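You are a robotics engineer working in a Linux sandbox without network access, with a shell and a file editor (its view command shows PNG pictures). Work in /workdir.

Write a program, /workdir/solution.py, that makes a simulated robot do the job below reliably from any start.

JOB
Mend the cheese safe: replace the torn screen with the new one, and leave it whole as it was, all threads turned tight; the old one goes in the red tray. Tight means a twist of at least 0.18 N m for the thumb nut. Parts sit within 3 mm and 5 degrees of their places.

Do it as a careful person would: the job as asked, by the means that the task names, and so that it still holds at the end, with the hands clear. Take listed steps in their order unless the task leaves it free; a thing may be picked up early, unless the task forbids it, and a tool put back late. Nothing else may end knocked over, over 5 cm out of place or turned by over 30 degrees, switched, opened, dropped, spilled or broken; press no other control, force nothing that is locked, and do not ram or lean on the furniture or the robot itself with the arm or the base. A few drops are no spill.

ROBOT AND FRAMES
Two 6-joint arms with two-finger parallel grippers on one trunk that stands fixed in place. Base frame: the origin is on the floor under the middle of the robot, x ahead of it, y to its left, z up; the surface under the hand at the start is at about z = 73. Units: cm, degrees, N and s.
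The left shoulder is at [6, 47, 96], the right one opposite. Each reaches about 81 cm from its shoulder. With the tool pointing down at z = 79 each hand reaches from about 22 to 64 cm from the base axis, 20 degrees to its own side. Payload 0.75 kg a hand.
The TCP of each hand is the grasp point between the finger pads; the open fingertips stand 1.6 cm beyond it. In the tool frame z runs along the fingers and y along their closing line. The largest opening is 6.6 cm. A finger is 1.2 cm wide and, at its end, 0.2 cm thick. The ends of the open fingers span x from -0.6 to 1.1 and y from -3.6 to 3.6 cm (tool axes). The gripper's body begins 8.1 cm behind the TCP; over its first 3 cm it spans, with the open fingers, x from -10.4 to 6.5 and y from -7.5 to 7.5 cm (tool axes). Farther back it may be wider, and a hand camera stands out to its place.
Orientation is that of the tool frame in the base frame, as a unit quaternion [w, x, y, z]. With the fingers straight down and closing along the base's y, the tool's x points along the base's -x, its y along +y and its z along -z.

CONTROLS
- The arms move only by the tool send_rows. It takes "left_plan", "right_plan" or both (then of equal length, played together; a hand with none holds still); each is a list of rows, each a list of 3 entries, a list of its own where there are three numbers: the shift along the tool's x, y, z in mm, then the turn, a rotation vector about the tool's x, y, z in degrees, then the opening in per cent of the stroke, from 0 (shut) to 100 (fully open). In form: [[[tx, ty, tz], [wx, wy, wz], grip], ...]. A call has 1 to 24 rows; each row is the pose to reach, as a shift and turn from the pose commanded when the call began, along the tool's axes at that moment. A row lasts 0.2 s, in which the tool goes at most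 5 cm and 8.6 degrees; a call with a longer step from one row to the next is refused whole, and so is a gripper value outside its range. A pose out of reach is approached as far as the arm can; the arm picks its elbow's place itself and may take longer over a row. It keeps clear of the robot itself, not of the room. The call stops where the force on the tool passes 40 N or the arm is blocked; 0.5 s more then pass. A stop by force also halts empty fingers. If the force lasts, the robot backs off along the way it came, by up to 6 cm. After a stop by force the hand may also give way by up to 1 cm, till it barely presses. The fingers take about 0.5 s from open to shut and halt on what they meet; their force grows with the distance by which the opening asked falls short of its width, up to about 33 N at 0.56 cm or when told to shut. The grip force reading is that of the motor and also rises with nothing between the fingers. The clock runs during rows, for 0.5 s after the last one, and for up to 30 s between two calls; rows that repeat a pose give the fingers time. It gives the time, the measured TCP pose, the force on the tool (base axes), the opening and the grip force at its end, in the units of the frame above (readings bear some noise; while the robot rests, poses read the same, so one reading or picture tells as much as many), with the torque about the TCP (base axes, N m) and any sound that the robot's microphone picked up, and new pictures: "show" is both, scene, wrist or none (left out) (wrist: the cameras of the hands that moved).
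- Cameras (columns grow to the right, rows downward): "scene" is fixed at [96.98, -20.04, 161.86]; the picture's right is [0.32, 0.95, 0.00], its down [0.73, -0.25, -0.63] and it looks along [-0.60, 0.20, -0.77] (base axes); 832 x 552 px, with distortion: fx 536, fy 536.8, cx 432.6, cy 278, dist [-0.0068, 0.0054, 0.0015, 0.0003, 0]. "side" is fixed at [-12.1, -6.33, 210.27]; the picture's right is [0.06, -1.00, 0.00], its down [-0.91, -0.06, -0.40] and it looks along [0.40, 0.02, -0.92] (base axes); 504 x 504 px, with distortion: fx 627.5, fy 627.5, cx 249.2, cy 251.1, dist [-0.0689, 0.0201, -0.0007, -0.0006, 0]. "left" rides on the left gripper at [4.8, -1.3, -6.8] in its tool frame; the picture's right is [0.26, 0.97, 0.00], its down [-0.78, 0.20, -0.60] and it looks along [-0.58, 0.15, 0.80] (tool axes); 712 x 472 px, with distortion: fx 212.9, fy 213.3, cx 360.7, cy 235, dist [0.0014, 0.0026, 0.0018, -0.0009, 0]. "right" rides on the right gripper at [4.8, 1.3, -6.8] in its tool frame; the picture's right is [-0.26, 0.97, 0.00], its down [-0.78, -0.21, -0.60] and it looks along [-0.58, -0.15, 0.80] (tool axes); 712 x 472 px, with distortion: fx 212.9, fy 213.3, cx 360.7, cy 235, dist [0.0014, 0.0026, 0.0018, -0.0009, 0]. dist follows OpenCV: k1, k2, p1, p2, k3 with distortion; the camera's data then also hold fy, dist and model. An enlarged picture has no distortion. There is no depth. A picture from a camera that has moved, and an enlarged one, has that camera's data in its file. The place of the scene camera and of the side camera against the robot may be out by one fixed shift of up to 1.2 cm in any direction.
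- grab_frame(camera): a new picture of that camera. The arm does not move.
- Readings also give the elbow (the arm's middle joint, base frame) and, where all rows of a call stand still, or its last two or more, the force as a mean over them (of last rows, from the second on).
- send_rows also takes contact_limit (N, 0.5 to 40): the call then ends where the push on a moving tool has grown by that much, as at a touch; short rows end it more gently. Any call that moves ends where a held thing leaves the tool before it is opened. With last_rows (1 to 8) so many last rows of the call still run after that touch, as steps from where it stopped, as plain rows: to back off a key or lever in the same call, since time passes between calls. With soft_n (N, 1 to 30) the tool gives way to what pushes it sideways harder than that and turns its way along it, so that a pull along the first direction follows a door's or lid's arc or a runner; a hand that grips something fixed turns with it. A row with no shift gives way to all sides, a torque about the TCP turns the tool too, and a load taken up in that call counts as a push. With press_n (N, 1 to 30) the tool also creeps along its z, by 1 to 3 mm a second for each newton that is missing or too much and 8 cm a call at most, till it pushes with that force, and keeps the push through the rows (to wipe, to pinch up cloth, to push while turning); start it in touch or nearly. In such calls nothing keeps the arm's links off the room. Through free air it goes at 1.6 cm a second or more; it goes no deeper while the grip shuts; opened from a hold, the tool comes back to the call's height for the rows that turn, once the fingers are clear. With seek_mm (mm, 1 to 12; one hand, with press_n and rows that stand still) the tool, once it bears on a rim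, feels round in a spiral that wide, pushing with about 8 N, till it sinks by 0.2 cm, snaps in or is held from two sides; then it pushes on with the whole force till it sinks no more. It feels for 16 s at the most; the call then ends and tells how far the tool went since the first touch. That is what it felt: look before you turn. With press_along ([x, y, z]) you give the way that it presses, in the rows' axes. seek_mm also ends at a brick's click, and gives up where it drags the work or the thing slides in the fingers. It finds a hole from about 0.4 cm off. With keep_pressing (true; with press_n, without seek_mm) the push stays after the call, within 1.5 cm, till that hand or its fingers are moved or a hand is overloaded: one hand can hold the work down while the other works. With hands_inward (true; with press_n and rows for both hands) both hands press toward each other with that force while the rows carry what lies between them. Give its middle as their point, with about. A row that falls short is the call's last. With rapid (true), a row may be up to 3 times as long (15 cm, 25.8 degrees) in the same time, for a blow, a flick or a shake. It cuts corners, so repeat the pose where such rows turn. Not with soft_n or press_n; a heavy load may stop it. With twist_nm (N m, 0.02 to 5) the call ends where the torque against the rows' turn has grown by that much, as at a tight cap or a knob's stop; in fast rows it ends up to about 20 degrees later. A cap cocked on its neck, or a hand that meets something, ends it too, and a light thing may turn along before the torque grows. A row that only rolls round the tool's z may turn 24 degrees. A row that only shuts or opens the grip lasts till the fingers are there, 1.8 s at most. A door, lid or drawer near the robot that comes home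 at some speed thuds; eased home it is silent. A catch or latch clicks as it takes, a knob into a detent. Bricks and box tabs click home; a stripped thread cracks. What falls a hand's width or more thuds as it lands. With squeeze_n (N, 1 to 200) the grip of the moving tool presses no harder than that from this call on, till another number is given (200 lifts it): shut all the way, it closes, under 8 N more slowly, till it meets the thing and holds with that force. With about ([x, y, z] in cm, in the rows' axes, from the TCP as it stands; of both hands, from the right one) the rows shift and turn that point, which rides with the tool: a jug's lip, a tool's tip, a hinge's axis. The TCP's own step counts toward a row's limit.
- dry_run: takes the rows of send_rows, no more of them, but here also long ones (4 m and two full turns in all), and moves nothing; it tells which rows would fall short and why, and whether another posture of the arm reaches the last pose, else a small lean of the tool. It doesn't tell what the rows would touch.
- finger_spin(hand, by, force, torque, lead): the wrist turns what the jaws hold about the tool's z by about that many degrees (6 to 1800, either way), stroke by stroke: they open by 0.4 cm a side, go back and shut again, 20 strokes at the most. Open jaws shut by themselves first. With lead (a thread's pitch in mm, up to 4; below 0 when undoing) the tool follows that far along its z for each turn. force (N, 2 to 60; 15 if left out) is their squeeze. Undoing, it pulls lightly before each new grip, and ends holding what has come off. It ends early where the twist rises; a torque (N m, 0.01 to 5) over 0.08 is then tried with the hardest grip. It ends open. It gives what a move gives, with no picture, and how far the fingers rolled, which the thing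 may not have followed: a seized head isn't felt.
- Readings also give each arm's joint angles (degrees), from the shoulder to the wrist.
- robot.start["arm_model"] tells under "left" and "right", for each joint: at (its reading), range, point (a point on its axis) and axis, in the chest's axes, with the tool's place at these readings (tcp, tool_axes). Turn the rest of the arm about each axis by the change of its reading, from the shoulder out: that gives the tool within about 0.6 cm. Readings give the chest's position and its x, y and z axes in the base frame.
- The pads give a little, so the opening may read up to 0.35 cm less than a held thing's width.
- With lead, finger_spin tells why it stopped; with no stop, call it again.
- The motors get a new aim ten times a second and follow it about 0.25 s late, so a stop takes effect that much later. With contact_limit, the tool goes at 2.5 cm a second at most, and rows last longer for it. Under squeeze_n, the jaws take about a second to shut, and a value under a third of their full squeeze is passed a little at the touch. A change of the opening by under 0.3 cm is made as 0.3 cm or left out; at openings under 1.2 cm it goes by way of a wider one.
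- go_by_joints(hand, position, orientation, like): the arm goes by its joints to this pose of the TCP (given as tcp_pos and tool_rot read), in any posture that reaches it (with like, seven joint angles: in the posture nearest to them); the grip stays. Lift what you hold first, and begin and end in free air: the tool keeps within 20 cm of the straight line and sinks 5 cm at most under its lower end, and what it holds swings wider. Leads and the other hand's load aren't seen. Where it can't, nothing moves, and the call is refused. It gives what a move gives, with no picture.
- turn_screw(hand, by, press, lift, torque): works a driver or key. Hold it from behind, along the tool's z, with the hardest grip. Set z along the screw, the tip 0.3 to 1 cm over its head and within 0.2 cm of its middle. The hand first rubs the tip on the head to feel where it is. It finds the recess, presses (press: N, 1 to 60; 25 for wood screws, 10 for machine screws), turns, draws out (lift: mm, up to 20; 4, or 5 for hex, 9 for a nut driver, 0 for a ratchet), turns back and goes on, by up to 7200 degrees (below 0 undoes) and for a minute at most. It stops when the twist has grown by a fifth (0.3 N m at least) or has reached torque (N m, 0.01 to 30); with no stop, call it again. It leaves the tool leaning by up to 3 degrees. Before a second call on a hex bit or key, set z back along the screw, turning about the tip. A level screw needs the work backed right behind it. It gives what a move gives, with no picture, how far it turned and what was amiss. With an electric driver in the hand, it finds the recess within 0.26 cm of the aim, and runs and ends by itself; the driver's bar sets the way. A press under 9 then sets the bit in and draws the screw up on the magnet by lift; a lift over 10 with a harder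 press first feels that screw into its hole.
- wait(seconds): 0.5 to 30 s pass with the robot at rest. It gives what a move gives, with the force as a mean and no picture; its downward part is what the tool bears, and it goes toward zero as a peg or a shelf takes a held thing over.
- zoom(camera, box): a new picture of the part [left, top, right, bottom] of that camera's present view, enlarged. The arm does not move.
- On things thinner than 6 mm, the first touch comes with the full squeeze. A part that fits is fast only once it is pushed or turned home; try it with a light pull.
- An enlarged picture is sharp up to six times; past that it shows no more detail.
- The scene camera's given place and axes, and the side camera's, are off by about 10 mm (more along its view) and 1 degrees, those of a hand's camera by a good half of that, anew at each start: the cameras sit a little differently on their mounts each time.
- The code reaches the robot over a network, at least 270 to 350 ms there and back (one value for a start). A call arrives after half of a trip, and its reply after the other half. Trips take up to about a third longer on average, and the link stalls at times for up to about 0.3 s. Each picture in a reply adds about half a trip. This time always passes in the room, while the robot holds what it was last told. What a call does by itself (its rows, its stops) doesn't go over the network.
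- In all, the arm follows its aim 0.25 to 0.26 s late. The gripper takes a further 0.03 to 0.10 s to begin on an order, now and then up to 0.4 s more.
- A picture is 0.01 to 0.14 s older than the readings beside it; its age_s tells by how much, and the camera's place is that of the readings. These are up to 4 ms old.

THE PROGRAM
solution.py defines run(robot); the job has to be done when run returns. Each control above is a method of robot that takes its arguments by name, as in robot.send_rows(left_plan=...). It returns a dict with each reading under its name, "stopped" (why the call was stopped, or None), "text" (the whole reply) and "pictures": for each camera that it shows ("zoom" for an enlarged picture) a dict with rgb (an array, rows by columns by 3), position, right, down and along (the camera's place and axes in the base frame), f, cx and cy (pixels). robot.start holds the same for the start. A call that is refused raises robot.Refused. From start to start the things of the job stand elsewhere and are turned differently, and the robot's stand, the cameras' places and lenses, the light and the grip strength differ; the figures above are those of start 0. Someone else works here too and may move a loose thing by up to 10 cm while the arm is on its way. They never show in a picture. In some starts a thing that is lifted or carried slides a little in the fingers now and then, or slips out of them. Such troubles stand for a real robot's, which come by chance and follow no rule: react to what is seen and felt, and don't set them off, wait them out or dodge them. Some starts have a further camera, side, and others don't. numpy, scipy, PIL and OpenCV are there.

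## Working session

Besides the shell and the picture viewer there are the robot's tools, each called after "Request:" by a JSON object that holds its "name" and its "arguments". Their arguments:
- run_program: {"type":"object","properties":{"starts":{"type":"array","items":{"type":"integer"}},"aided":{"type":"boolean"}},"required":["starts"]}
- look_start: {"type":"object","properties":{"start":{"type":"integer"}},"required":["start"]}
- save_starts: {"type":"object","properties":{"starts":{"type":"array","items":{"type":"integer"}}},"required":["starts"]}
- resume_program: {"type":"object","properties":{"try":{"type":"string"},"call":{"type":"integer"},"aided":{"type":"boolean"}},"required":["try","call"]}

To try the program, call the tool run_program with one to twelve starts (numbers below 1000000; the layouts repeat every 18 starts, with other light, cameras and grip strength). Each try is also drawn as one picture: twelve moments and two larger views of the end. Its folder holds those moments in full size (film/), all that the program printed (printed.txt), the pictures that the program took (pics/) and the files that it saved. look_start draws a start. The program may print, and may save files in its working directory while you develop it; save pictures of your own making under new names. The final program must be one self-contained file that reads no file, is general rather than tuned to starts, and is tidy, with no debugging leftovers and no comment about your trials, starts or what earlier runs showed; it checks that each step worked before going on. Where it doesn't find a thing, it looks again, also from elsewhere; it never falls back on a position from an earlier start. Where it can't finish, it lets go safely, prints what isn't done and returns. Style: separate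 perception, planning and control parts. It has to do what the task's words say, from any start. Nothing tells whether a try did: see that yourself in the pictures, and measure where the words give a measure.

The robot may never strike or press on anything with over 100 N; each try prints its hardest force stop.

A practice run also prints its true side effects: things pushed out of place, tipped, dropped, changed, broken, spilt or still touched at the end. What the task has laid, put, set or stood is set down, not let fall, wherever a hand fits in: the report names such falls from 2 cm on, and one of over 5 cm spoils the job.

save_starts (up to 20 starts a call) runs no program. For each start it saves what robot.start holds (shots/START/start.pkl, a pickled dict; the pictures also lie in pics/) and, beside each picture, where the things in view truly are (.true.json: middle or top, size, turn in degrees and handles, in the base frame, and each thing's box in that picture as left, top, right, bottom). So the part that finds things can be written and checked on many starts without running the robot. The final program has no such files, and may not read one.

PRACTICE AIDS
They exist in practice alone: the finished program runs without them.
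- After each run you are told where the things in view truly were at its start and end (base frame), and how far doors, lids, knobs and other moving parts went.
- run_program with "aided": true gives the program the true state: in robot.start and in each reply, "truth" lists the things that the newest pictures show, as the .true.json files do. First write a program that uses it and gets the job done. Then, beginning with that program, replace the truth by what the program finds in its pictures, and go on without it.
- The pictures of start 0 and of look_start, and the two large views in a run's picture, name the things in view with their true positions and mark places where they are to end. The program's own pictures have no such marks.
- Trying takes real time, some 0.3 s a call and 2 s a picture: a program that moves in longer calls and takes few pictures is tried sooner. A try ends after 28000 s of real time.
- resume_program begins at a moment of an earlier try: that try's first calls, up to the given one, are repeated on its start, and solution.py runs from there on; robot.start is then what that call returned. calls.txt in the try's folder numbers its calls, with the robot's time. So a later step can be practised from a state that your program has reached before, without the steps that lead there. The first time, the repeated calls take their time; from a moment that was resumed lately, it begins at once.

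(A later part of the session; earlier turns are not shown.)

```bash
cd /workdir/runs; cd $(ls | tail -1); pwd; cut -c1-230 log.txt | sed -n '19,200p' | grep -v "see left"
```

```text
/workdir/runs/007_start0
[ 0.09 -0.29 72.9   0.    0.   -0.04]
ck 30
nut [-7.74  7.73 16.17] in hand [-0.4   0.35  6.05] [cheese safe [45.0, 12.9, 81.8] -84.0 0] [thumb nut [36.4, 19.7, 90.0] -84.0 0] [thumb nut [53.5, 6.0, 90.0] -84.0 0]
nut [-7.73  7.73 16.22] in hand [-0.22 -0.17  1.82] [cheese safe [45.0, 12.9, 81.8] -84.0 0] [thumb nut [36.4, 19.7, 90.0] -84.0 0] [thumb nut [53.5, 6.0, 90.0] -84.0 0]
settle [-0.   -0.03  0.02]
at n40 t79.7 P[36.58 19.49 91.1 ] F[-3.4  4.3  0.1] Tq[ 0.18  0.03 -0.08] o4.0 g0.1 q[  43.87   15.47   98.73   -4.61   65.13 -150.4 ]
shut n41 t81.4 P[36.56 19.52 91.09] F[-5.1  6.5  0.9] Tq[ 0.14 -0.18 -0.05] o2.45 g22.8 q[  43.9    15.49   98.73   -4.7    65.23 -150.3 ]
turned n42 t82.9 P[36.5  19.73 91.12] F[-3.9  4.7  2.9] Tq[-0.06 -0.21 -0.2 ] o2.45 g22.7 q[ 43.75  15.58  98.57  -4.72  66.06 -91.  ]
turned n43 t84.4 P[36.18 19.62 91.12] F[-7.7  8.7  2.6] Tq[-0.05  0.01 -0.17] o2.45 g23.0 q[ 44.03  15.58  98.57  -4.38  66.55 -30.9 ]
turned n44 t85.9 P[36.07 19.43 91.12] F[-3.3  2.6  7.6] Tq[ 0.32  0.25 -0.19] o2.45 g22.3 q[44.2  15.6  98.55 -4.1  66.44 29.  ]
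turned n45 t87.3 P[36.12 19.21 91.12] F[-8.2  7.1 -1.3] Tq[-0.07 -0.06 -0.21] o2.45 g22.7 q[44.34 15.64 98.49 -3.98 65.97 88.8 ]
turned n46 t88.8 P[36.34 19.18 91.14] F[-1.4  0.8  3.2] Tq[ 0.08  0.28 -0.14] o2.45 g22.7 q[ 44.26  15.63  98.44  -4.22  65.51 148.8 ]
nut [-7.73  7.73 16.27] in hand [-0.2  -0.06  1.88] [cheese safe [44.9, 12.7, 81.8] -83.0 0] [thumb nut [36.3, 19.5, 90.1] -147.0 0] [thumb nut [53.5, 5.9, 90.0] -83.0 0]
nut [-7.73  7.73 16.32] in hand [-0.13  0.01  1.8 ] [cheese safe [44.9, 12.7, 81.8] -83.0 0] [thumb nut [36.3, 19.5, 90.1] -147.0 0] [thumb nut [53.5, 5.9, 90.0] -83.0 0]
back n51 t95.8 P[36.54 19.22 91.16] F[-0.2  0.3  0. ] Tq[-0.03  0.1   0.15] o4.03 g0.1 q[  44.16   15.7    98.29   -4.52   65.4  -149.3 ]
nut [-7.73  7.73 16.3 ] in hand [-0.1  -0.04  2.01] [cheese safe [44.9, 12.7, 81.8] -83.0 0] [thumb nut [36.3, 19.5, 90.1] -147.0 0] [thumb nut [53.5, 5.9, 90.0] -83.0 0]
settle [-0.05  0.02 -0.07]
at n57 t101.9 P[36.51 19.23 91.29] F[-6.8  6.2 -0.2] Tq[ 0.05  0.16 -0.1 ] o4.03 g0.0 q[  44.28   15.32   98.55   -4.81   65.13 -150.3 ]
shut n58 t103.6 P[36.63 19.28 91.34] F[-1.2  2.3  2.5] Tq[ 0.08  0.23 -0.12] o2.45 g23.1 q[  44.11   15.54   98.11   -4.8    65.64 -150.2 ]
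turned n59 t107.5 P[36.51 18.77 91.38] F[-2.7  2.2  0. ] Tq[-0.02  0.33 -0.05] o2.45 g22.4 q[ 44.68  15.57  98.04  -4.61  65.04 149.3 ]
nut [-7.73  7.73 16.35] in hand [-0.39 -0.07  2.06] [cheese safe [45.1, 12.5, 81.8] -83.0 0] [thumb nut [36.5, 19.3, 90.2] 150.0 0] [thumb nut [53.7, 5.7, 90.0] -83.0 0]
nut [-7.73  7.73 16.41] in hand [-0.09  0.23  1.97] [cheese safe [45.1, 12.5, 81.8] -83.0 0] [thumb nut [36.5, 19.3, 90.2] 150.0 0] [thumb nut [53.7, 5.7, 90.0] -83.0 0]
back n64 t114.6 P[36.78 19.17 91.39] F[-3.7  2.8  0.1] Tq[0.06 0.05 0.16] o4.03 g0.0 q[  44.22   15.63   97.94   -5.09   65.41 -149.2 ]
nut [-7.73  7.73 16.37] in hand [-0.07 -0.15  2.14] [cheese safe [45.1, 12.5, 81.8] -83.0 0] [thumb nut [36.5, 19.3, 90.2] 150.0 0] [thumb nut [53.7, 5.7, 90.0] -83.0 0]
settle [-0.09  0.02  0.05]
at n72 t122.8 P[36.69 18.93 91.25] F[ 8.5 -6.5 -0.9] Tq[-0.12 -0.01 -0.08] o4.03 g0.2 q[  44.36   15.98   97.68   -4.72   65.4  -149.9 ]
shut n73 t124.3 P[36.65 19.03 91.27] F[ 3.9 -2.9  0.4] Tq[-0.27  0.02 -0.15] o2.45 g22.7 q[  44.39   15.96   97.68   -4.91   65.7  -149.8 ]
turned n74 t128.3 P[36.4  18.9  91.35] F[ 2.2 -0.4 -0.3] Tq[ 0.02 -0.04 -0.19] o2.45 g23.2 q[ 44.78  15.53  98.16  -4.91  65.37 149.9 ]
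nut [-7.73  7.73 16.47] in hand [-0.19 -0.06  1.86] [cheese safe [45.1, 12.5, 81.8] -83.0 0] [thumb nut [36.4, 19.3, 90.2] 90.0 0] [thumb nut [53.7, 5.8, 90.0] -83.0 0]
nut [-7.74  7.73 16.49] in hand [-0.1  -0.05  1.83] [cheese safe [45.1, 12.5, 81.8] -83.0 0] [thumb nut [36.4, 19.3, 90.2] 90.0 0] [thumb nut [53.7, 5.8, 90.0] -83.0 0]
back n79 t135.2 P[36.35 19.03 91.38] F[-2.   2.2 -2.6] Tq[-0.13  0.    0.16] o4.03 g0.0 q[  44.72   15.54   98.08   -4.99   65.87 -148.7 ]
nut [-7.73  7.73 16.45] in hand [-0.1  -0.35  1.99] [cheese safe [45.1, 12.5, 81.8] -83.0 0] [thumb nut [36.4, 19.3, 90.2] 90.0 0] [thumb nut [53.7, 5.8, 90.0] -83.0 0]
settle [-0.02 -0.04  0.1 ]
at n84 t140.1 P[36.62 19.03 91.29] F[ 2.8 -2.6 -4.2] Tq[0.07 0.05 0.08] o4.03 g0.1 q[  44.31   15.72   97.96   -4.7    65.48 -150.  ]
shut n85 t141.6 P[36.63 19.04 91.32] F[-1.1  0.4 -0.6] Tq[ 0.02 -0.08  0.  ] o2.45 g21.8 q[  44.28   15.72   97.9    -4.7    65.56 -150.  ]
turned n86 t145.5 P[36.69 19.   91.44] F[ 1.3 -1.5  0.5] Tq[ 0.1   0.15 -0.09] o2.45 g22.6 q[ 44.19  15.6   97.86  -4.4   65.44 149.1 ]
nut [-7.73  7.73 16.55] in hand [-0.26 -0.06  1.87] [cheese safe [45.2, 12.6, 81.8] -84.0 0] [thumb nut [36.7, 19.5, 90.3] 28.0 0] [thumb nut [53.8, 5.7, 90.0] -84.0 0]
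nut [-7.74  7.73 16.58] in hand [-0.2  -0.13  1.86] [cheese safe [45.2, 12.6, 81.8] -84.0 0] [thumb nut [36.7, 19.5, 90.3] 28.0 0] [thumb nut [53.8, 5.7, 90.0] -84.0 0]
back n91 t152.4 P[36.8  18.96 91.58] F[ 5.8 -5.5 -1.5] Tq[0.04 0.1  0.17] o4.03 g0.1 q[  44.2    15.59   97.6    -4.6    65.56 -149.3 ]
nut [-7.74  7.73 16.52] in hand [ 0.04 -0.18  2.15] [cheese safe [45.2, 12.6, 81.8] -84.0 0] [thumb nut [36.7, 19.5, 90.3] 28.0 0] [thumb nut [53.8, 5.7, 90.0] -84.0 0]
settle [ 0.01 -0.02  0.12]
at n99 t160.7 P[36.79 19.15 91.35] F[ 6.7 -5.9 -0.7] Tq[-0.06 -0.02  0.08] o4.03 g0.1 q[  44.08   15.92   97.57   -4.81   65.94 -150.2 ]
shut n100 t162.2 P[36.7  19.24 91.36] F[ 3.1 -3.4  0.5] Tq[0.06 0.08 0.08] o2.45 g22.6 q[  44.03   15.87   97.62   -4.73   66.23 -150.2 ]
turned n101 t166.1 P[36.62 19.16 91.42] F[ 2.5 -0.6  0.3] Tq[-0.03  0.22 -0.1 ] o2.45 g22.1 q[ 44.21  15.81  97.6   -4.69  66.3  149.  ]
nut [-7.74  7.73 16.62] in hand [-0.04 -0.07  1.79] [cheese safe [45.2, 12.6, 81.8] -84.0 0] [thumb nut [36.6, 19.5, 90.4] -32.0 0] [thumb nut [53.8, 5.8, 90.0] -84.0 0]
nut [-7.74  7.73 16.64] in hand [ 0.02 -0.03  1.74] [cheese safe [45.2, 12.6, 81.8] -84.0 0] [thumb nut [36.7, 19.5, 90.4] -31.0 0] [thumb nut [53.8, 5.8, 90.0] -84.0 0]
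back n106 t173.0 P[36.6  19.14 91.44] F[ 0.6 -1.3 -0.4] Tq[0.12 0.03 0.12] o4.05 g0.0 q[  44.2    15.78   97.6    -4.6    66.31 -149.6 ]
nut [-7.74  7.73 16.62] in hand [-0.03 -0.19  1.95] [cheese safe [45.2, 12.6, 81.8] -84.0 0] [thumb nut [36.7, 19.5, 90.4] -31.0 0] [thumb nut [53.8, 5.8, 90.0] -84.0 0]
settle [ 0.14 -0.15  0.07]
at n114 t181.2 P[36.67 19.26 91.51] F[-6.6  5.3 -1.4] Tq[-0.12 -0.04 -0.06] o4.05 g0.0 q[  44.02   15.73   97.51   -4.69   66.54 -150.3 ]
shut n115 t183.0 P[36.76 19.25 91.53] F[-7.4  6.  -0.8] Tq[-0.22 -0.15 -0.15] o2.45 g22.6 q[  44.05   15.77   97.39   -4.92   66.51 -150.  ]
turned n116 t186.8 P[36.66 19.17 91.57] F[-4.5  3.1 -0.5] Tq[ 0.07  0.22 -0.13] o2.45 g22.9 q[ 44.13  15.79  97.31  -4.63  66.71 149.  ]
nut [-7.74  7.73 16.71] in hand [-0.07 -0.07  1.83] [cheese safe [45.2, 12.6, 81.8] -84.0 0] [thumb nut [36.7, 19.5, 90.5] -91.0 0] [thumb nut [53.7, 5.7, 90.0] -84.0 0]
nut [-7.74  7.73 16.73] in hand [-0.07  0.01  1.81] [cheese safe [45.2, 12.6, 81.8] -84.0 0] [thumb nut [36.7, 19.5, 90.5] -91.0 0] [thumb nut [53.7, 5.7, 90.0] -84.0 0]
back n121 t193.9 P[36.85 19.24 91.58] F[-1.7  1.5 -0.5] Tq[-0.02 -0.03  0.11] o4.03 g0.1 q[  44.05   15.87   97.17   -5.02   66.66 -149.2 ]
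nut [-7.74  7.73 16.7 ] in hand [-0.25 -0.22  1.94] [cheese safe [45.2, 12.6, 81.8] -84.0 0] [thumb nut [36.7, 19.5, 90.5] -91.0 0] [thumb nut [53.7, 5.7, 90.0] -84.0 0]
settle [ 0.01 -0.06  0.03]
at n129 t202.1 P[36.84 19.18 91.62] F[-5.4  5.5 -0.8] Tq[-0.13 -0.03 -0.1 ] o4.03 g0.1 q[  44.03   15.76   97.27   -4.93   66.47 -150.1 ]
shut n130 t203.8 P[36.84 19.17 91.56] F[-8.1  6.   0.5] Tq[-0.03 -0.2  -0.11] o2.45 g22.3 q[  44.03   15.88   97.21   -4.89   66.51 -150.1 ]
turned n131 t207.7 P[36.71 19.03 91.59] F[-3.6  3.   2.6] Tq[ 0.1   0.2  -0.11] o2.45 g23.0 q[ 44.26  16.    96.96  -4.71  66.85 149.  ]
nut [-7.74  7.73 16.78] in hand [-0.18 -0.08  1.78] [cheese safe [45.2, 12.6, 81.8] -84.0 0] [thumb nut [36.7, 19.5, 90.6] -152.0 0] [thumb nut [53.8, 5.7, 90.0] -84.0 0]
nut [-7.74  7.73 16.8 ] in hand [-0.08  0.06  1.64] [cheese safe [45.2, 12.6, 81.8] -84.0 0] [thumb nut [36.7, 19.5, 90.6] -152.0 0] [thumb nut [53.8, 5.7, 90.0] -84.0 0]
back n136 t214.5 P[36.91 19.17 91.51] F[-3.   2.1  0.6] Tq[ 0.06 -0.08  0.1 ] o4.03 g0.0 q[  44.01   16.13   96.91   -4.9    66.74 -149.3 ]
nut [-7.74  7.74 16.78] in hand [-0.23 -0.27  1.97] [cheese safe [45.2, 12.6, 81.8] -84.0 0] [thumb nut [36.7, 19.5, 90.6] -152.0 0] [thumb nut [53.8, 5.7, 90.0] -84.0 0]
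settle [-0.11 -0.01 -0.03]
at n144 t222.8 P[37.02 19.13 91.77] F[-5.   5.1 -0.1] Tq[ 0.02  0.12 -0.08] o4.03 g0.0 q[  43.96   15.82   96.88   -5.02   66.58 -150.4 ]
shut n145 t224.5 P[37.07 19.13 91.73] F[-1.3  0.9  3.6] Tq[ 0.03  0.2  -0.1 ] o2.45 g22.4 q[  43.9    16.04   96.62   -5.     66.84 -150.3 ]
turned n146 t228.4 P[37.06 18.65 91.76] F[-3.2  0.6  0.3] Tq[-0.1   0.14 -0.06] o2.43 g22.4 q[ 44.28  16.13  96.42  -4.61  66.2  149.3 ]
nut [-7.74  7.74 16.88] in hand [-0.38 -0.07  1.89] [cheese safe [45.5, 12.3, 81.8] -84.0 0] [thumb nut [37.0, 19.3, 90.6] 148.0 0] [thumb nut [54.1, 5.5, 90.0] -84.0 0]
nut [-7.74  7.74 16.85] in hand [-0.15  0.17  1.88] [cheese safe [45.5, 12.3, 81.8] -84.0 0] [thumb nut [37.0, 19.2, 90.6] 147.0 0] [thumb nut [54.1, 5.5, 90.0] -84.0 0]
back n151 t235.4 P[37.34 19.01 91.71] F[ 1.7 -4.1  0.8] Tq[0.16 0.02 0.11] o4.03 g0.0 q[  43.77   16.17   96.44   -4.91   66.24 -149.4 ]
```

```bash
cd /workdir/runs/007_start0; python3 - <<'E'
import glob,cv2,numpy as np
d=sorted(glob.glob('dbg_*')); z=sorted(glob.glob('pics/*zoom.png'))
a=cv2.resize(cv2.imread(d[-2])[90:320,200:545],None,fx=2,fy=2,interpolation=cv2.INTER_CUBIC); b=cv2.imread(z[-1]); b=cv2.resize(b,(690,460))
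cv2.imwrite('/tmp/m.png',np.hstack([a,b]))
E
```

```text
(no output)
```

View /tmp/m.png

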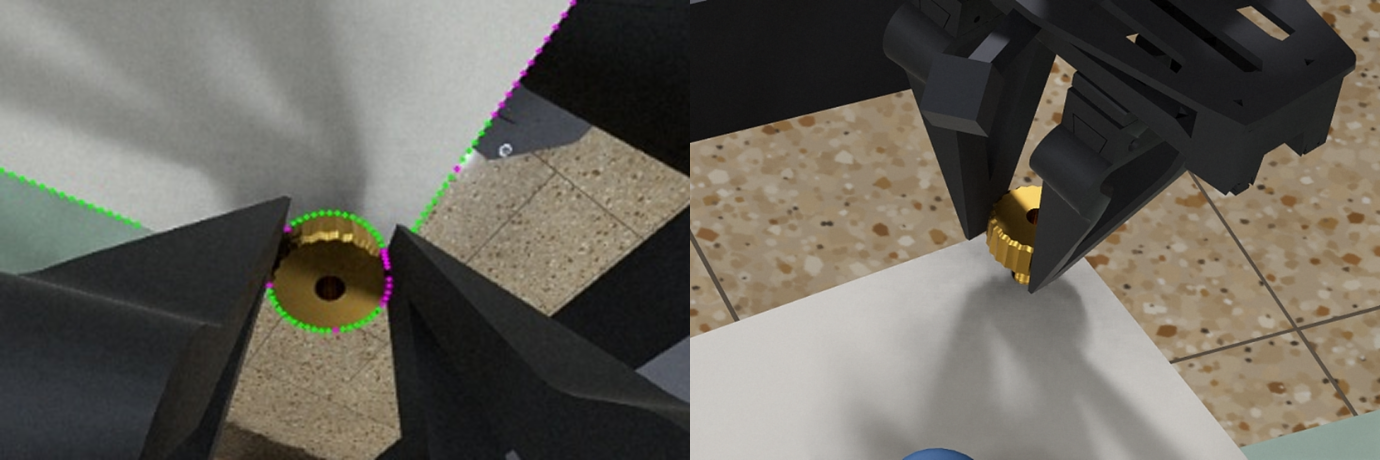

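```bash
cd /workdir; ls; wc -l src/*.py dev/*.py solution.py; cat src/a_geometry.py src/b_shapes.py
```

```text
dev
mont.py
pics
runs
shots
solution.py
src
start0
tab.py
  136 src/a_geometry.py
   88 src/b_shapes.py
  215 src/c_picture.py
  152 src/d_world.py
  110 src/f_control.py
   24 dev/core.py
   34 dev/harness.py
   73 dev/lib0.py
   17 dev/t1.py
   22 dev/t2.py
   27 dev/t3.py
   15 dev/t4.py
   37 dev/t5.py
   12 dev/t6.py
   40 dev/t7.py
   18 dev/t8.py
   92 dev/vis0.py
   44 solution.py
 1156 total
"""Mend the cheese safe: swap its torn screen for the new one and close it up again.

Lengths are in cm, angles in degrees, and a pose is a 4 x 4 matrix. The parts of this file:
geometry, shapes, perception, planning, control, and the job itself.
"""
from collections import namedtuple

import cv2
import numpy as np
from numpy.linalg import inv, norm
from scipy.spatial import ConvexHull
from scipy.spatial.transform import Rotation


class Trouble(Exception):
    """A step could not be done."""


# ======================================================================== geometry

def rot(vector):
    return cv2.Rodrigues(np.radians(np.asarray(vector, float)))[0]


def rot_z(angle):
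    return rot([0, 0, angle])


def turn_of(pose):
    """The rotation vector of a pose or a rotation matrix."""
    return np.degrees(Rotation.from_matrix(pose[:3, :3]).as_rotvec())


def frame(rotation=None, origin=(0, 0, 0)):
    pose = np.eye(4)
    if rotation is not None:
        pose[:3, :3] = rotation
    pose[:3, 3] = origin
    return pose


def shift(x=0.0, y=0.0, z=0.0):
    return frame(None, (x, y, z))


def nudge(step):
    """The pose of a shift and a rotation vector."""
    return frame(rot(step[3:]), step[:3])


def step_of(pose):
    return np.r_[pose[:3, 3], turn_of(pose)]


def apply(pose, points):
    return np.asarray(points, float) @ pose[:3, :3].T + pose[:3, 3]


def blend(a, b, share):
    turn = turn_of(b[:3, :3] @ a[:3, :3].T)
    return frame(rot(turn * share) @ a[:3, :3], a[:3, 3] + share * (b[:3, 3] - a[:3, 3]))


def squared_up(axes):
    u, _, v = np.linalg.svd(np.array(axes, float).T)
    return u @ v


def heading(vector):
    return float(np.degrees(np.arctan2(vector[1], vector[0])))


def wrap(angle, period=360.0):
    return (angle + period / 2) % period - period / 2


def pointing(yaw, lean=0.0):
    """Fingers down, closing across the heading `yaw`, their tips leaning towards that heading."""
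    return rot_z(yaw) @ rot([0, 180 - lean, 0])


class Kinematics:
    """One arm's six joints, from the robot's own description."""
    JOINTS = [0, 1, 3, 4, 5, 6]

    def __init__(self, start, side):
        model = start["arm_model"][side]
        chest = frame(squared_up(start["chest axes"]), start["chest position"])
        self.home = np.array(model["at"])[self.JOINTS]
        self.limits = np.array(model["range"])[self.JOINTS]
        self.points = apply(chest, np.array(model["point"])[self.JOINTS])
        axes = np.array(model["axis"])[self.JOINTS] @ chest[:3, :3].T
        self.axes = axes / norm(axes, axis=1)[:, None]
        self.tool = chest @ frame(squared_up(model["tool_axes"]), model["tcp"])
        self.shoulder = self.points[1]
        self.wrist = apply(inv(self.tool), self.points[4])

    def chain(self, joints):
        links = [np.eye(4)]
        for axis, point, angle in zip(self.axes, self.points, joints - self.home):
            turn = rot(axis * angle)
            links.append(links[-1] @ frame(turn, point - turn @ point))
        return links

    def forward(self, joints):
        return self.chain(joints)[-1] @ self.tool

    def jacobian(self, joints):
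        links = self.chain(joints)
        tool = links[-1] @ self.tool
        axes = np.array([link[:3, :3] @ axis for link, axis in zip(links, self.axes)])
        points = np.array([apply(link, point) for link, point in zip(links, self.points)])
        return tool, np.vstack([np.radians(np.cross(axes, tool[:3, 3] - points)).T, axes.T])

    def inverse(self, pose, near):
        joints = np.array(near, float)
        for _ in range(40):
            tool, jacobian = self.jacobian(joints)
            error = np.r_[pose[:3, 3] - tool[:3, 3], turn_of(pose @ inv(tool))]
            if abs(error).max() < 1e-3:
                break
            step = np.linalg.solve(jacobian.T @ jacobian + 1e-4 * np.eye(6), jacobian.T @ error)
            joints += step * min(1.0, 15 / abs(step).max())
            joints[2] = max(joints[2], 14.0)
        return joints

    def refined(self, joints, position):
        """Coarse joint readings, corrected by the finer reading of the tool's position."""
        tool, jacobian = self.jacobian(joints)
        return joints + np.linalg.pinv(jacobian[:3]) @ (position - tool[:3, 3])

    def stretch(self, pose):
        """How far the wrist is from the shoulder."""
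        return norm(apply(pose, self.wrist) - self.shoulder)


# ======================================================================== shapes

class Solid:
    """A convex body. One without a colour is never looked for: it only hides what is behind it."""

    def __init__(self, corners, colour=None):
        self.corners, self.colour = np.array(corners, float), colour
        self.middle = self.corners.mean(0)
        hull = ConvexHull(self.corners)
        self.planes = np.unique(hull.equations.round(6), axis=0)
        pairs = [(i, j) for i, around in enumerate(hull.neighbors) for j in around
                 if j > i and norm(hull.equations[i] - hull.equations[j]) > 1e-5]
        self.ends = np.array([self.corners[np.intersect1d(hull.simplices[i], hull.simplices[j])]
                              for i, j in pairs])
        self.sides = hull.equations[np.array(pairs)]

    def moved(self, pose):
        return Solid(apply(pose, self.corners), self.colour)

    def outline(self, eye, spacing):
        """Points along the silhouette as seen from `eye`: the columns of an Outline."""
        facing = self.sides @ np.r_[eye, 1] > 0
        rim = facing[:, 0] != facing[:, 1]
        starts, spans = self.ends[rim, 0], self.ends[rim, 1] - self.ends[rim, 0]
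        lengths = norm(spans, axis=1)
        counts = np.round(lengths / spacing + 0.2).astype(int)
        which = np.repeat(np.arange(len(counts)), counts)
        shares = (np.arange(len(which)) - (np.cumsum(counts) - counts)[which] + 0.5) / counts[which]
        return (starts[which] + spans[which] * shares[:, None], (spans / lengths[:, None])[which],
                -self.sides[rim, :, :3].sum(1)[which], lengths[which] / counts[which],
                np.full(len(which), self.colour))

    def hides(self, eye, points):
        height = self.planes @ np.r_[eye, 1] + 0.02
        rate = (points - eye) @ self.planes[:, :3].T
        crossing = -height / np.where(abs(rate) < 1e-9, 1e-9, rate)
        enter = np.where(rate < 0, crossing, -np.inf).max(1)
        leave = np.where(rate >= 0, crossing, np.inf).min(1)
        return (enter < leave) & (enter < 1) & (leave > 0)


def box(x, y, z, colour=None, bevel=0.0):
    """A box between the given bounds, with its edges cut back by `bevel`."""
    corners = np.array([[a, b, c] for a in x for b in y for c in z], float)
    if bevel:
        inward = bevel * np.sign(corners.mean(0) - corners)
        corners = np.vstack([corners + inward * (1 - axis) for axis in np.eye(3)])
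    return Solid(corners, colour)


def turned(profile, colour=None, x=0.0, y=0.0):
    """An upright round body from its (radius, height) profile."""
    angles = np.radians(np.arange(0, 360, 15))
    return Solid([[x + radius * np.cos(angle), y + radius * np.sin(angle), height]
                  for radius, height in profile for angle in angles], colour)


def moved(solids, pose):
    return [solid.moved(pose) for solid in solids]


def fingers(opening):
    """The ends of a hand's fingers in its tool frame."""
    def section(sign, back, swell=0.0):
        return [[x, sign * (opening / 2 + y), FINGER_END - back]
                for x in (-0.23 - 0.324 * back - swell, 0.78 + 0.205 * back + swell)
                for y in (0.01 + 0.085 * back - swell, 0.17 + 0.433 * back + swell)]
    return [solid for sign in (-1, 1) for solid in (
        Solid(section(sign, 0) + section(sign, 2.6), "black"),
        Solid(section(sign, 2.2, 0.1) + section(sign, 7.0, 0.1)))]


FINGER_END = 1.62
TABLE_HEIGHT = 73.0

# The safe's frame: origin on the table under its middle, the studs at (-x, +y) and (+x, -y).
STUDS = np.array([[-7.75, 7.75], [7.75, -7.75]])
POST_TOP, ROOF_TOP = 15.2, 16.2
# The roof's and a nut's frames: origin in the middle of the underside.
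ROOF = [box((-9.6, 9.6), (-9.6, 9.6), (0, 1.0), "white"),
        turned([(1.1, 2.2), (1.3, 2.4), (1.3, 3.8), (1.1, 4.0)], "blue"),
        turned([(1.1, 1.0), (0.9, 2.3)])]
NUT = [turned([(1.2, 0.6), (1.27, 0.67), (1.27, 1.53), (1.2, 1.6)], "brass"),
       turned([(0.7, 0), (0.7, 0.7)])]
SAFE = [box((-8.8, 8.8), (-8.8, 8.8), (0, 15.2))]
SHUT_SAFE = moved(ROOF, shift(z=POST_TOP)) + [part for stud in STUDS for part in moved(NUT, shift(*stud, ROOF_TOP))]
```

```bash
cd /workdir; cat src/c_picture.py src/d_world.py
```

```text
# ======================================================================== perception: pictures

def is_blue(rgb):
    r, g, b = np.moveaxis(rgb, -1, 0)
    return (b > 1.35 * r + 8) & (b > 1.08 * g) & (b > 40)


def is_brass(rgb):
    r, g, b = np.moveaxis(rgb, -1, 0)
    return (r > 1.35 * b + 8) & (g > 1.15 * b + 4) & (g > 0.55 * r) & (g < 1.08 * r) & (r > 40)


def is_red(rgb):
    r, g, b = np.moveaxis(rgb, -1, 0)
    return (r > 1.3 * g + 10) & (r > 1.25 * b + 10) & (g < 1.3 * b + 8) & (r > 55)


def is_wood(rgb):
    r, g, b = np.moveaxis(rgb, -1, 0)
    return (r > 1.08 * g) & (r > 1.25 * b) & (g > b) & (r > 45)


def is_white(rgb):
    top, low = rgb.max(-1), rgb.min(-1)
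    return (top > 70) & (top - low < 0.27 * top)


def is_black(rgb):
    top, low = rgb.max(-1), rgb.min(-1)
    return (top < 75) & (top - low < 0.3 * top + 6)


COLOURS = {"blue": is_blue, "brass": is_brass, "red": is_red, "wood": is_wood, "white": is_white,
           "black": is_black}


class Picture:
    """A camera's picture with its lens and the pose that the robot gives for it."""

    def __init__(self, camera, data, gain=1.0):
        self.camera = camera
        self.rgb = np.asarray(data["rgb"])
        self.smooth = cv2.GaussianBlur(self.rgb.astype(np.float32), (0, 0), 0.7) * np.float32(gain)
        self.size = np.array(self.rgb.shape[1::-1])
        self.focus = np.array([data["f"], data.get("fy", data["f"])], float)
        self.centre = np.array([data["cx"], data["cy"]], float)
        self.distortion = np.array(data.get("dist", np.zeros(5)), float)
        self.pose = frame(squared_up([data["right"], data["down"], data["along"]]), data["position"])

    def project(self, points):
        """Pixels of points given in the camera's frame."""
        depth = np.maximum(points[..., 2], 1e-3)
        x, y = points[..., 0] / depth, points[..., 1] / depth
        k1, k2, p1, p2 = self.distortion[:4]
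        rr = np.minimum(x * x + y * y, 8.0)
        gain = 1 + rr * (k1 + rr * k2)
        flat = np.stack([x * gain + 2 * p1 * x * y + p2 * (rr + 2 * x * x),
                         y * gain + p1 * (rr + 2 * y * y) + 2 * p2 * x * y], -1)
        return flat * self.focus + self.centre

    def rays(self, pixels):
        lens = np.array([[self.focus[0], 0, self.centre[0]], [0, self.focus[1], self.centre[1]], [0, 0, 1]])
        flat = cv2.undistortPoints(np.array(pixels, float).reshape(-1, 1, 2), lens, self.distortion)
        return np.c_[flat.reshape(-1, 2), np.ones(len(flat))]

    def inside(self, pixels, margin=4):
        return ((pixels > margin) & (pixels < self.size - 1 - margin)).all(-1)

    def colours(self, pixels):
        grid = np.clip(pixels, -1e4, 1e4).reshape(len(pixels), -1, 2).astype(np.float32)
        found = cv2.remap(self.smooth, grid[..., 0], grid[..., 1], cv2.INTER_LINEAR,
                          borderMode=cv2.BORDER_REPLICATE)
        return found.reshape(*pixels.shape[:-1], 3)


# ======================================================================== perception: fitting outlines

Outline = namedtuple("Outline", "points along inward length colour")
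Fit = namedtuple("Fit", "pose information share count")


def hidden(solids, eye, points):
    """Which of the points are behind one of the solids."""
    behind = np.zeros(len(points), bool)
    for solid in solids:
        behind |= solid.hides(eye, points)
    return behind


def visible_outline(picture, solids, pose, screens):
    """The sampled outline of a thing at `pose` in the camera's frame, as far as the picture can show it."""
    eye = inv(pose)[:3, 3]
    pieces = [solid.outline(eye, np.clip(4 * norm(solid.middle - eye) / picture.focus[0], 0.12, 0.5))
              for solid in solids if solid.colour]
    line = Outline(*(np.concatenate(column) for column in zip(*pieces)))
    points = apply(pose, line.points)
    keep = (points[:, 2] > 2) & picture.inside(picture.project(points)) & ~hidden(solids, eye, line.points)
    for other_pose, other_solids in screens:
        back = inv(other_pose)
        keep[keep] = ~hidden(other_solids, back[:3, 3], apply(back, points[keep]))
    return Outline(*(column[keep] for column in line))


def outward_normals(picture, pose, line):
    pixels = picture.project(apply(pose, line.points))
    along = picture.project(apply(pose, line.points + 0.01 * line.along)) - pixels
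    normals = np.c_[along[:, 1], -along[:, 0]] / np.maximum(norm(along, axis=1), 1e-9)[:, None]
    inward = picture.project(apply(pose, line.points + 0.01 * line.inward)) - pixels
    return pixels, normals * np.where((inward * normals).sum(1) > 0, -1, 1)[:, None]


def ends_patch(inner, outer, colours):
    """Whether a patch of the colour can end between each pair of inner and outer samples."""
    good = np.zeros(inner.shape[:-1], bool)
    for name in np.unique(colours):
        rows, test = colours == name, COLOURS[name]
        beyond = is_black(outer[rows]) if name == "white" else test(outer[rows]) | is_black(outer[rows])
        good[rows] = test(inner[rows]) & ~beyond
    return good


def find_edges(picture, pixels, normals, reach, colours):
    """Along each outward normal, the offsets of the strongest edges that end a patch of the colour."""
    steps = np.arange(-np.ceil(reach.max()) - 3, np.ceil(reach.max()) + 3.5)
    lines = pixels[:, None] + steps[None, :, None] * normals[:, None]
    across = np.c_[-normals[:, 1], normals[:, 0]][:, None]
    profile = sum(picture.colours(lines + k * across) for k in (-1.2, 0, 1.2)) / 3
    slope = norm(profile[:, 2:] - profile[:, :-2], axis=2) / 2
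    before, middle, after = slope[:, 1:-3], slope[:, 2:-2], slope[:, 3:-1]
    good = (middle >= before) & (middle > after) & (middle > 2.0) & (abs(steps[3:-3]) <= reach[:, None])
    good &= ends_patch(profile[:, 1:-5], profile[:, 6:], colours)
    bend = np.minimum(before - 2 * middle + after, -1e-6)
    offsets = steps[3:-3] + np.clip(0.5 * (before - after) / bend, -0.5, 0.5)
    strength = np.where(good, middle, 0)
    best = np.argsort(-strength, 1)[:, :3]
    strength = np.take_along_axis(strength, best, 1)
    return np.where(strength > 0.3 * strength[:, :1], np.take_along_axis(offsets, best, 1), 1e3)


def fit_outline(picture, solids, expected, doubt, screens=(), first=None):
    """Refine a thing's pose in the camera's frame by its outline.

    `doubt` is the covariance of `expected`; `screens` lists (pose, solids) of what may hide the thing;
    `first` is a better guess to begin from.
    """
    pose, prior, fit = expected if first is None else first, inv(doubt + 1e-8 * np.eye(6)), None
    for widest in (25, 10, 4, 3) if first is None else (8, 5, 3):
        line = visible_outline(picture, solids, pose, screens)
        if len(line.points) >= 8:
            pixels = picture.project(apply(pose, line.points))
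            clear = ~is_black(picture.colours(pixels[:, None])[:, 0]) | (line.colour == "black")
            line = Outline(*(column[clear] for column in line))
        if len(line.points) < 8:
            return None
        pixels, normals = outward_normals(picture, pose, line)

        def drift(trial):
            return ((picture.project(apply(trial, line.points)) - pixels) * normals).sum(1)

        slopes = np.stack([drift(pose @ nudge(step)) / 0.01 for step in 0.01 * np.eye(6)], 1)
        noise = np.hypot(0.3, 0.02 * picture.focus[0] / apply(pose, line.points)[:, 2])
        spread = np.sqrt(np.einsum("ij,jk,ik->i", slopes, doubt, slopes))
        reach = np.minimum(2.5 * spread + 3 * noise + 1.5, widest * np.maximum(1, noise / 0.6))
        edges = find_edges(picture, pixels, normals, reach, line.colour)
        for scale in (0.7, 0.5, 0.35, 0.25, 0.18, 0.18):
            misses = edges - drift(pose)[:, None]
            miss = misses[np.arange(len(misses)), abs(misses).argmin(1)]
            width = np.maximum(scale * reach, 2 * noise)
            weight = line.length / 2.0 / noise ** 2 / (1 + (miss / width) ** 2) ** 2
            information = slopes.T @ (slopes * weight[:, None])
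            pull = slopes.T @ (weight * miss) - prior @ step_of(inv(expected) @ pose)
            pose = pose @ nudge(np.linalg.solve(information + prior, pull))
        close = abs(miss) < 2.5 * noise
        fit = Fit(pose, information, close.mean(), int(close.sum()))
        TRACE(picture, pose, line, close)
    return fit


def rough_poses(picture, solids, expected, doubt, screens=(), count=5):
    """The likeliest few poses of a thing whose place is too uncertain for following its edges."""
    random = np.random.default_rng(0)
    values, vectors = np.linalg.eigh(doubt + 1e-8 * np.eye(6))
    root = vectors * np.sqrt(values)
    line = visible_outline(picture, solids, expected, screens)
    if len(line.points) < 8:
        return []
    share = np.zeros(len(line.points))
    for name in np.unique(line.colour):
        share[line.colour == name] = 1 / np.sqrt((line.colour == name).sum())
    chosen = random.choice(len(share), min(90, len(share)), replace=False, p=share / share.sum())
    line = Outline(*(column[chosen] for column in line))
    normals = outward_normals(picture, expected, line)[1][:, None]

    def scores(draws, gap):
        steps = draws @ root.T
        turns = Rotation.from_rotvec(np.radians(steps[:, 3:])).as_matrix()
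        points = np.einsum("nij,pj->pni", turns, line.points) + steps[:, :3]
        pixels = picture.project(apply(expected, points))
        inner, outer = picture.colours(pixels - gap * normals), picture.colours(pixels + gap * normals)
        tint = norm(inner / (inner.sum(-1, keepdims=True) + 30) - outer / (outer.sum(-1, keepdims=True) + 30),
                    axis=-1)
        good = ends_patch(inner, outer, line.colour) & picture.inside(pixels)
        return (good * np.minimum(tint / 0.03, 1)).mean(0) - 0.004 * (draws ** 2).sum(1)

    draws = 1.3 * random.standard_normal((5000, 6))
    for gap, scatter in ((5, 0.35), (4, 0.2), (3, 0.1)):
        best = draws[np.argsort(-scores(draws, gap))[:40]]
        draws = np.vstack([best, np.repeat(best, 30, 0) + scatter * random.standard_normal((1200, 6))])
    found = []
    for draw in draws[np.argsort(-scores(draws, 2))[:300]]:
        if len(found) < count and all(norm(draw - other) > 1.0 for other in found):
            found.append(draw)
    return [expected @ nudge(root @ draw) for draw in found]


# ======================================================================== perception: the world

class Belief:
    """A joint Gaussian over named groups of six numbers."""

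    def __init__(self):
        self.mean, self.cov, self.slots = np.zeros(0), np.zeros((0, 0)), {}

    def reset(self, name, spread):
        if name not in self.slots:
            self.slots[name] = np.arange(6) + len(self.mean)
            self.mean, self.cov = np.pad(self.mean, (0, 6)), np.pad(self.cov, (0, 6))
        self.fade(name, np.zeros(6), spread)

    def fade(self, name, keep, spread):
        """Keep a share of what is known of a group and let the rest go back to `spread` about zero."""
        at = self.slots[name]
        self.mean[at] *= keep
        self.cov[at] *= keep[:, None]
        self.cov[:, at] *= keep
        self.loosen(name, np.sqrt(1 - keep ** 2) * spread)

    def loosen(self, name, spread):
        at = self.slots[name]
        self.cov[at, at] += np.square(spread)

    def linearise(self, predict, names):
        """A predicted pose and how it is nudged by each number of the named groups."""
        pose = predict(self.mean)
        back, slopes = inv(pose), np.zeros((6, len(self.mean)))
        for index in np.concatenate([self.slots[name] for name in names]):
            if self.cov[index, index] > 0:
                trial = self.mean.copy()
                trial[index] += 0.01
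                slopes[:, index] = step_of(back @ predict(trial)) / 0.01
        return pose, slopes

    def learn(self, slopes, step, information):
        """Take in a fit that moved the predicted pose by `step`."""
        cross = self.cov @ slopes.T
        doubt = slopes @ cross
        self.mean = self.mean + cross @ np.linalg.solve(doubt + 1e-8 * np.eye(6), step)
        self.cov = self.cov - cross @ information @ inv(np.eye(6) + doubt @ information) @ cross.T
        self.cov = (self.cov + self.cov.T) / 2


Thing = namedtuple("Thing", "parent pose solids")


class World:
    """Where the hands, the cameras and the things truly are, as far as the pictures have shown.

    Each thing hangs from a parent at a nominal pose, with an unknown nudge. Each arm has unknown fixed
    offsets in its joints, and some play that changes as it moves.
    """
    JOINT_OFFSETS = (1.3, 0.7, 0.7, 3.0, 1.0, 1.8)
    JOINT_PLAY = np.array([0.08, 0.1, 0.12, 0.2, 0.2, 0.2])

    def __init__(self, start):
        self.belief, self.things, self.gains = Belief(), {}, {}
        self.arms = {side: Kinematics(start, side) for side in ("left", "right")}
        self.joints = {side: arm.home for side, arm in self.arms.items()}
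        self.openings = {side: start[side + "_opening"] for side in self.arms}
        self.put("table", None, shift(z=TABLE_HEIGHT), (0, 0, 0.4, 0, 0, 0))
        for side in self.arms:
            self.belief.reset(side, self.JOINT_OFFSETS)
            self.belief.reset(side + " play", self.JOINT_PLAY)
        for camera, data in start["pictures"].items():
            pose = Picture(camera, data).pose
            if camera in self.arms:
                self.put(camera + " camera", camera, inv(self.arms[camera].tool) @ pose,
                         (0.4, 0.4, 0.6, 0.3, 0.3, 0.3))
            else:
                self.put(camera + " camera", None, pose, (0.9, 0.9, 1.3, 0.8, 0.8, 0.8))

    def put(self, name, parent, pose, spread, solids=None):
        """Begin anew with a thing, at `pose` in its parent's frame."""
        if solids is None:
            solids = self.things[name].solids if name in self.things else []
        self.things[name] = Thing(parent, pose, solids)
        self.belief.reset(name, spread)

    def moved_to(self, side, joints):
        keep = np.exp(-abs(joints - self.joints[side]).max() / 25 - abs(joints - self.joints[side]) / 4)
        self.belief.fade(side + " play", keep, self.JOINT_PLAY)
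        self.joints[side] = joints

    def offsets(self, side, state=None):
        state = self.belief.mean if state is None else state
        return state[self.belief.slots[side]] + state[self.belief.slots[side + " play"]]

    def pose(self, name, state=None):
        if name is None:
            return np.eye(4)
        state = self.belief.mean if state is None else state
        if name in self.arms:
            return self.arms[name].forward(self.joints[name] + self.offsets(name, state))
        thing = self.things[name]
        return self.pose(thing.parent, state) @ thing.pose @ nudge(state[self.belief.slots[name]])

    def within(self, outer, name, state=None):
        """The pose of one thing in another's frame."""
        return inv(self.pose(outer, state)) @ self.pose(name, state)

    def groups(self, name):
        if name is None:
            return set()
        return {name, name + " play"} if name in self.arms else {name} | self.groups(self.things[name].parent)

    def expect(self, outer, name):
        """The pose of one thing in another's frame, its slopes and its covariance."""
        pose, slopes = self.belief.linearise(lambda state: self.within(outer, name, state),
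                                             self.groups(outer) ^ self.groups(name))
        return pose, slopes, slopes @ self.belief.cov @ slopes.T

    def solids(self, name):
        return fingers(self.openings[name]) if name in self.arms else self.things[name].solids

    def picture(self, camera, data):
        picture = Picture(camera, data, self.gains.get(camera, 1.0))
        if camera in self.arms:
            tool = picture.pose @ inv(self.things[camera + " camera"].pose)
            self.moved_to(camera, self.arms[camera].inverse(tool, self.joints[camera]))
        return picture

    def balance(self, picture, pixels):
        """Set a camera's white balance by pixels that mostly show the white roof."""
        samples = picture.rgb[tuple(pixels[picture.inside(pixels)].round().astype(int).T[::-1])]
        samples = samples[samples.min(1) > 0.6 * np.percentile(samples.min(1), 90)] if len(samples) else samples
        if len(samples) >= 10:
            gain = self.gains[picture.camera] = 200 / np.median(samples, 0)
            picture.smooth = cv2.GaussianBlur(picture.rgb.astype(np.float32), (0, 0), 0.7) * np.float32(gain)

    def observe(self, picture, name, least=0.55, search=False):
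        """Look for a thing where it is expected and learn from it. Returns the fit, or None if not seen."""
        camera, solids = picture.camera + " camera", self.solids(name)
        expected, slopes, doubt = self.expect(camera, name)
        screens = [(self.within(camera, other), self.solids(other)) for other in [*self.things, *self.arms]
                   if other != name and self.solids(other) and not search]
        guesses = rough_poses(picture, solids, expected, doubt, screens) if search else [None]
        fits = [fit_outline(picture, solids, expected, doubt, screens, guess) for guess in guesses]
        fit = max(filter(None, fits), key=lambda fit: fit.share * fit.count, default=None)
        if fit:
            step = step_of(inv(expected) @ fit.pose)
            surprise = step @ np.linalg.solve(doubt + 1e-8 * np.eye(6), step)
            SEEN(picture, name, fit, step, surprise)
            if fit.share >= least and surprise < 60:
                self.belief.learn(slopes, step, fit.information)
                return fit
        return None
```

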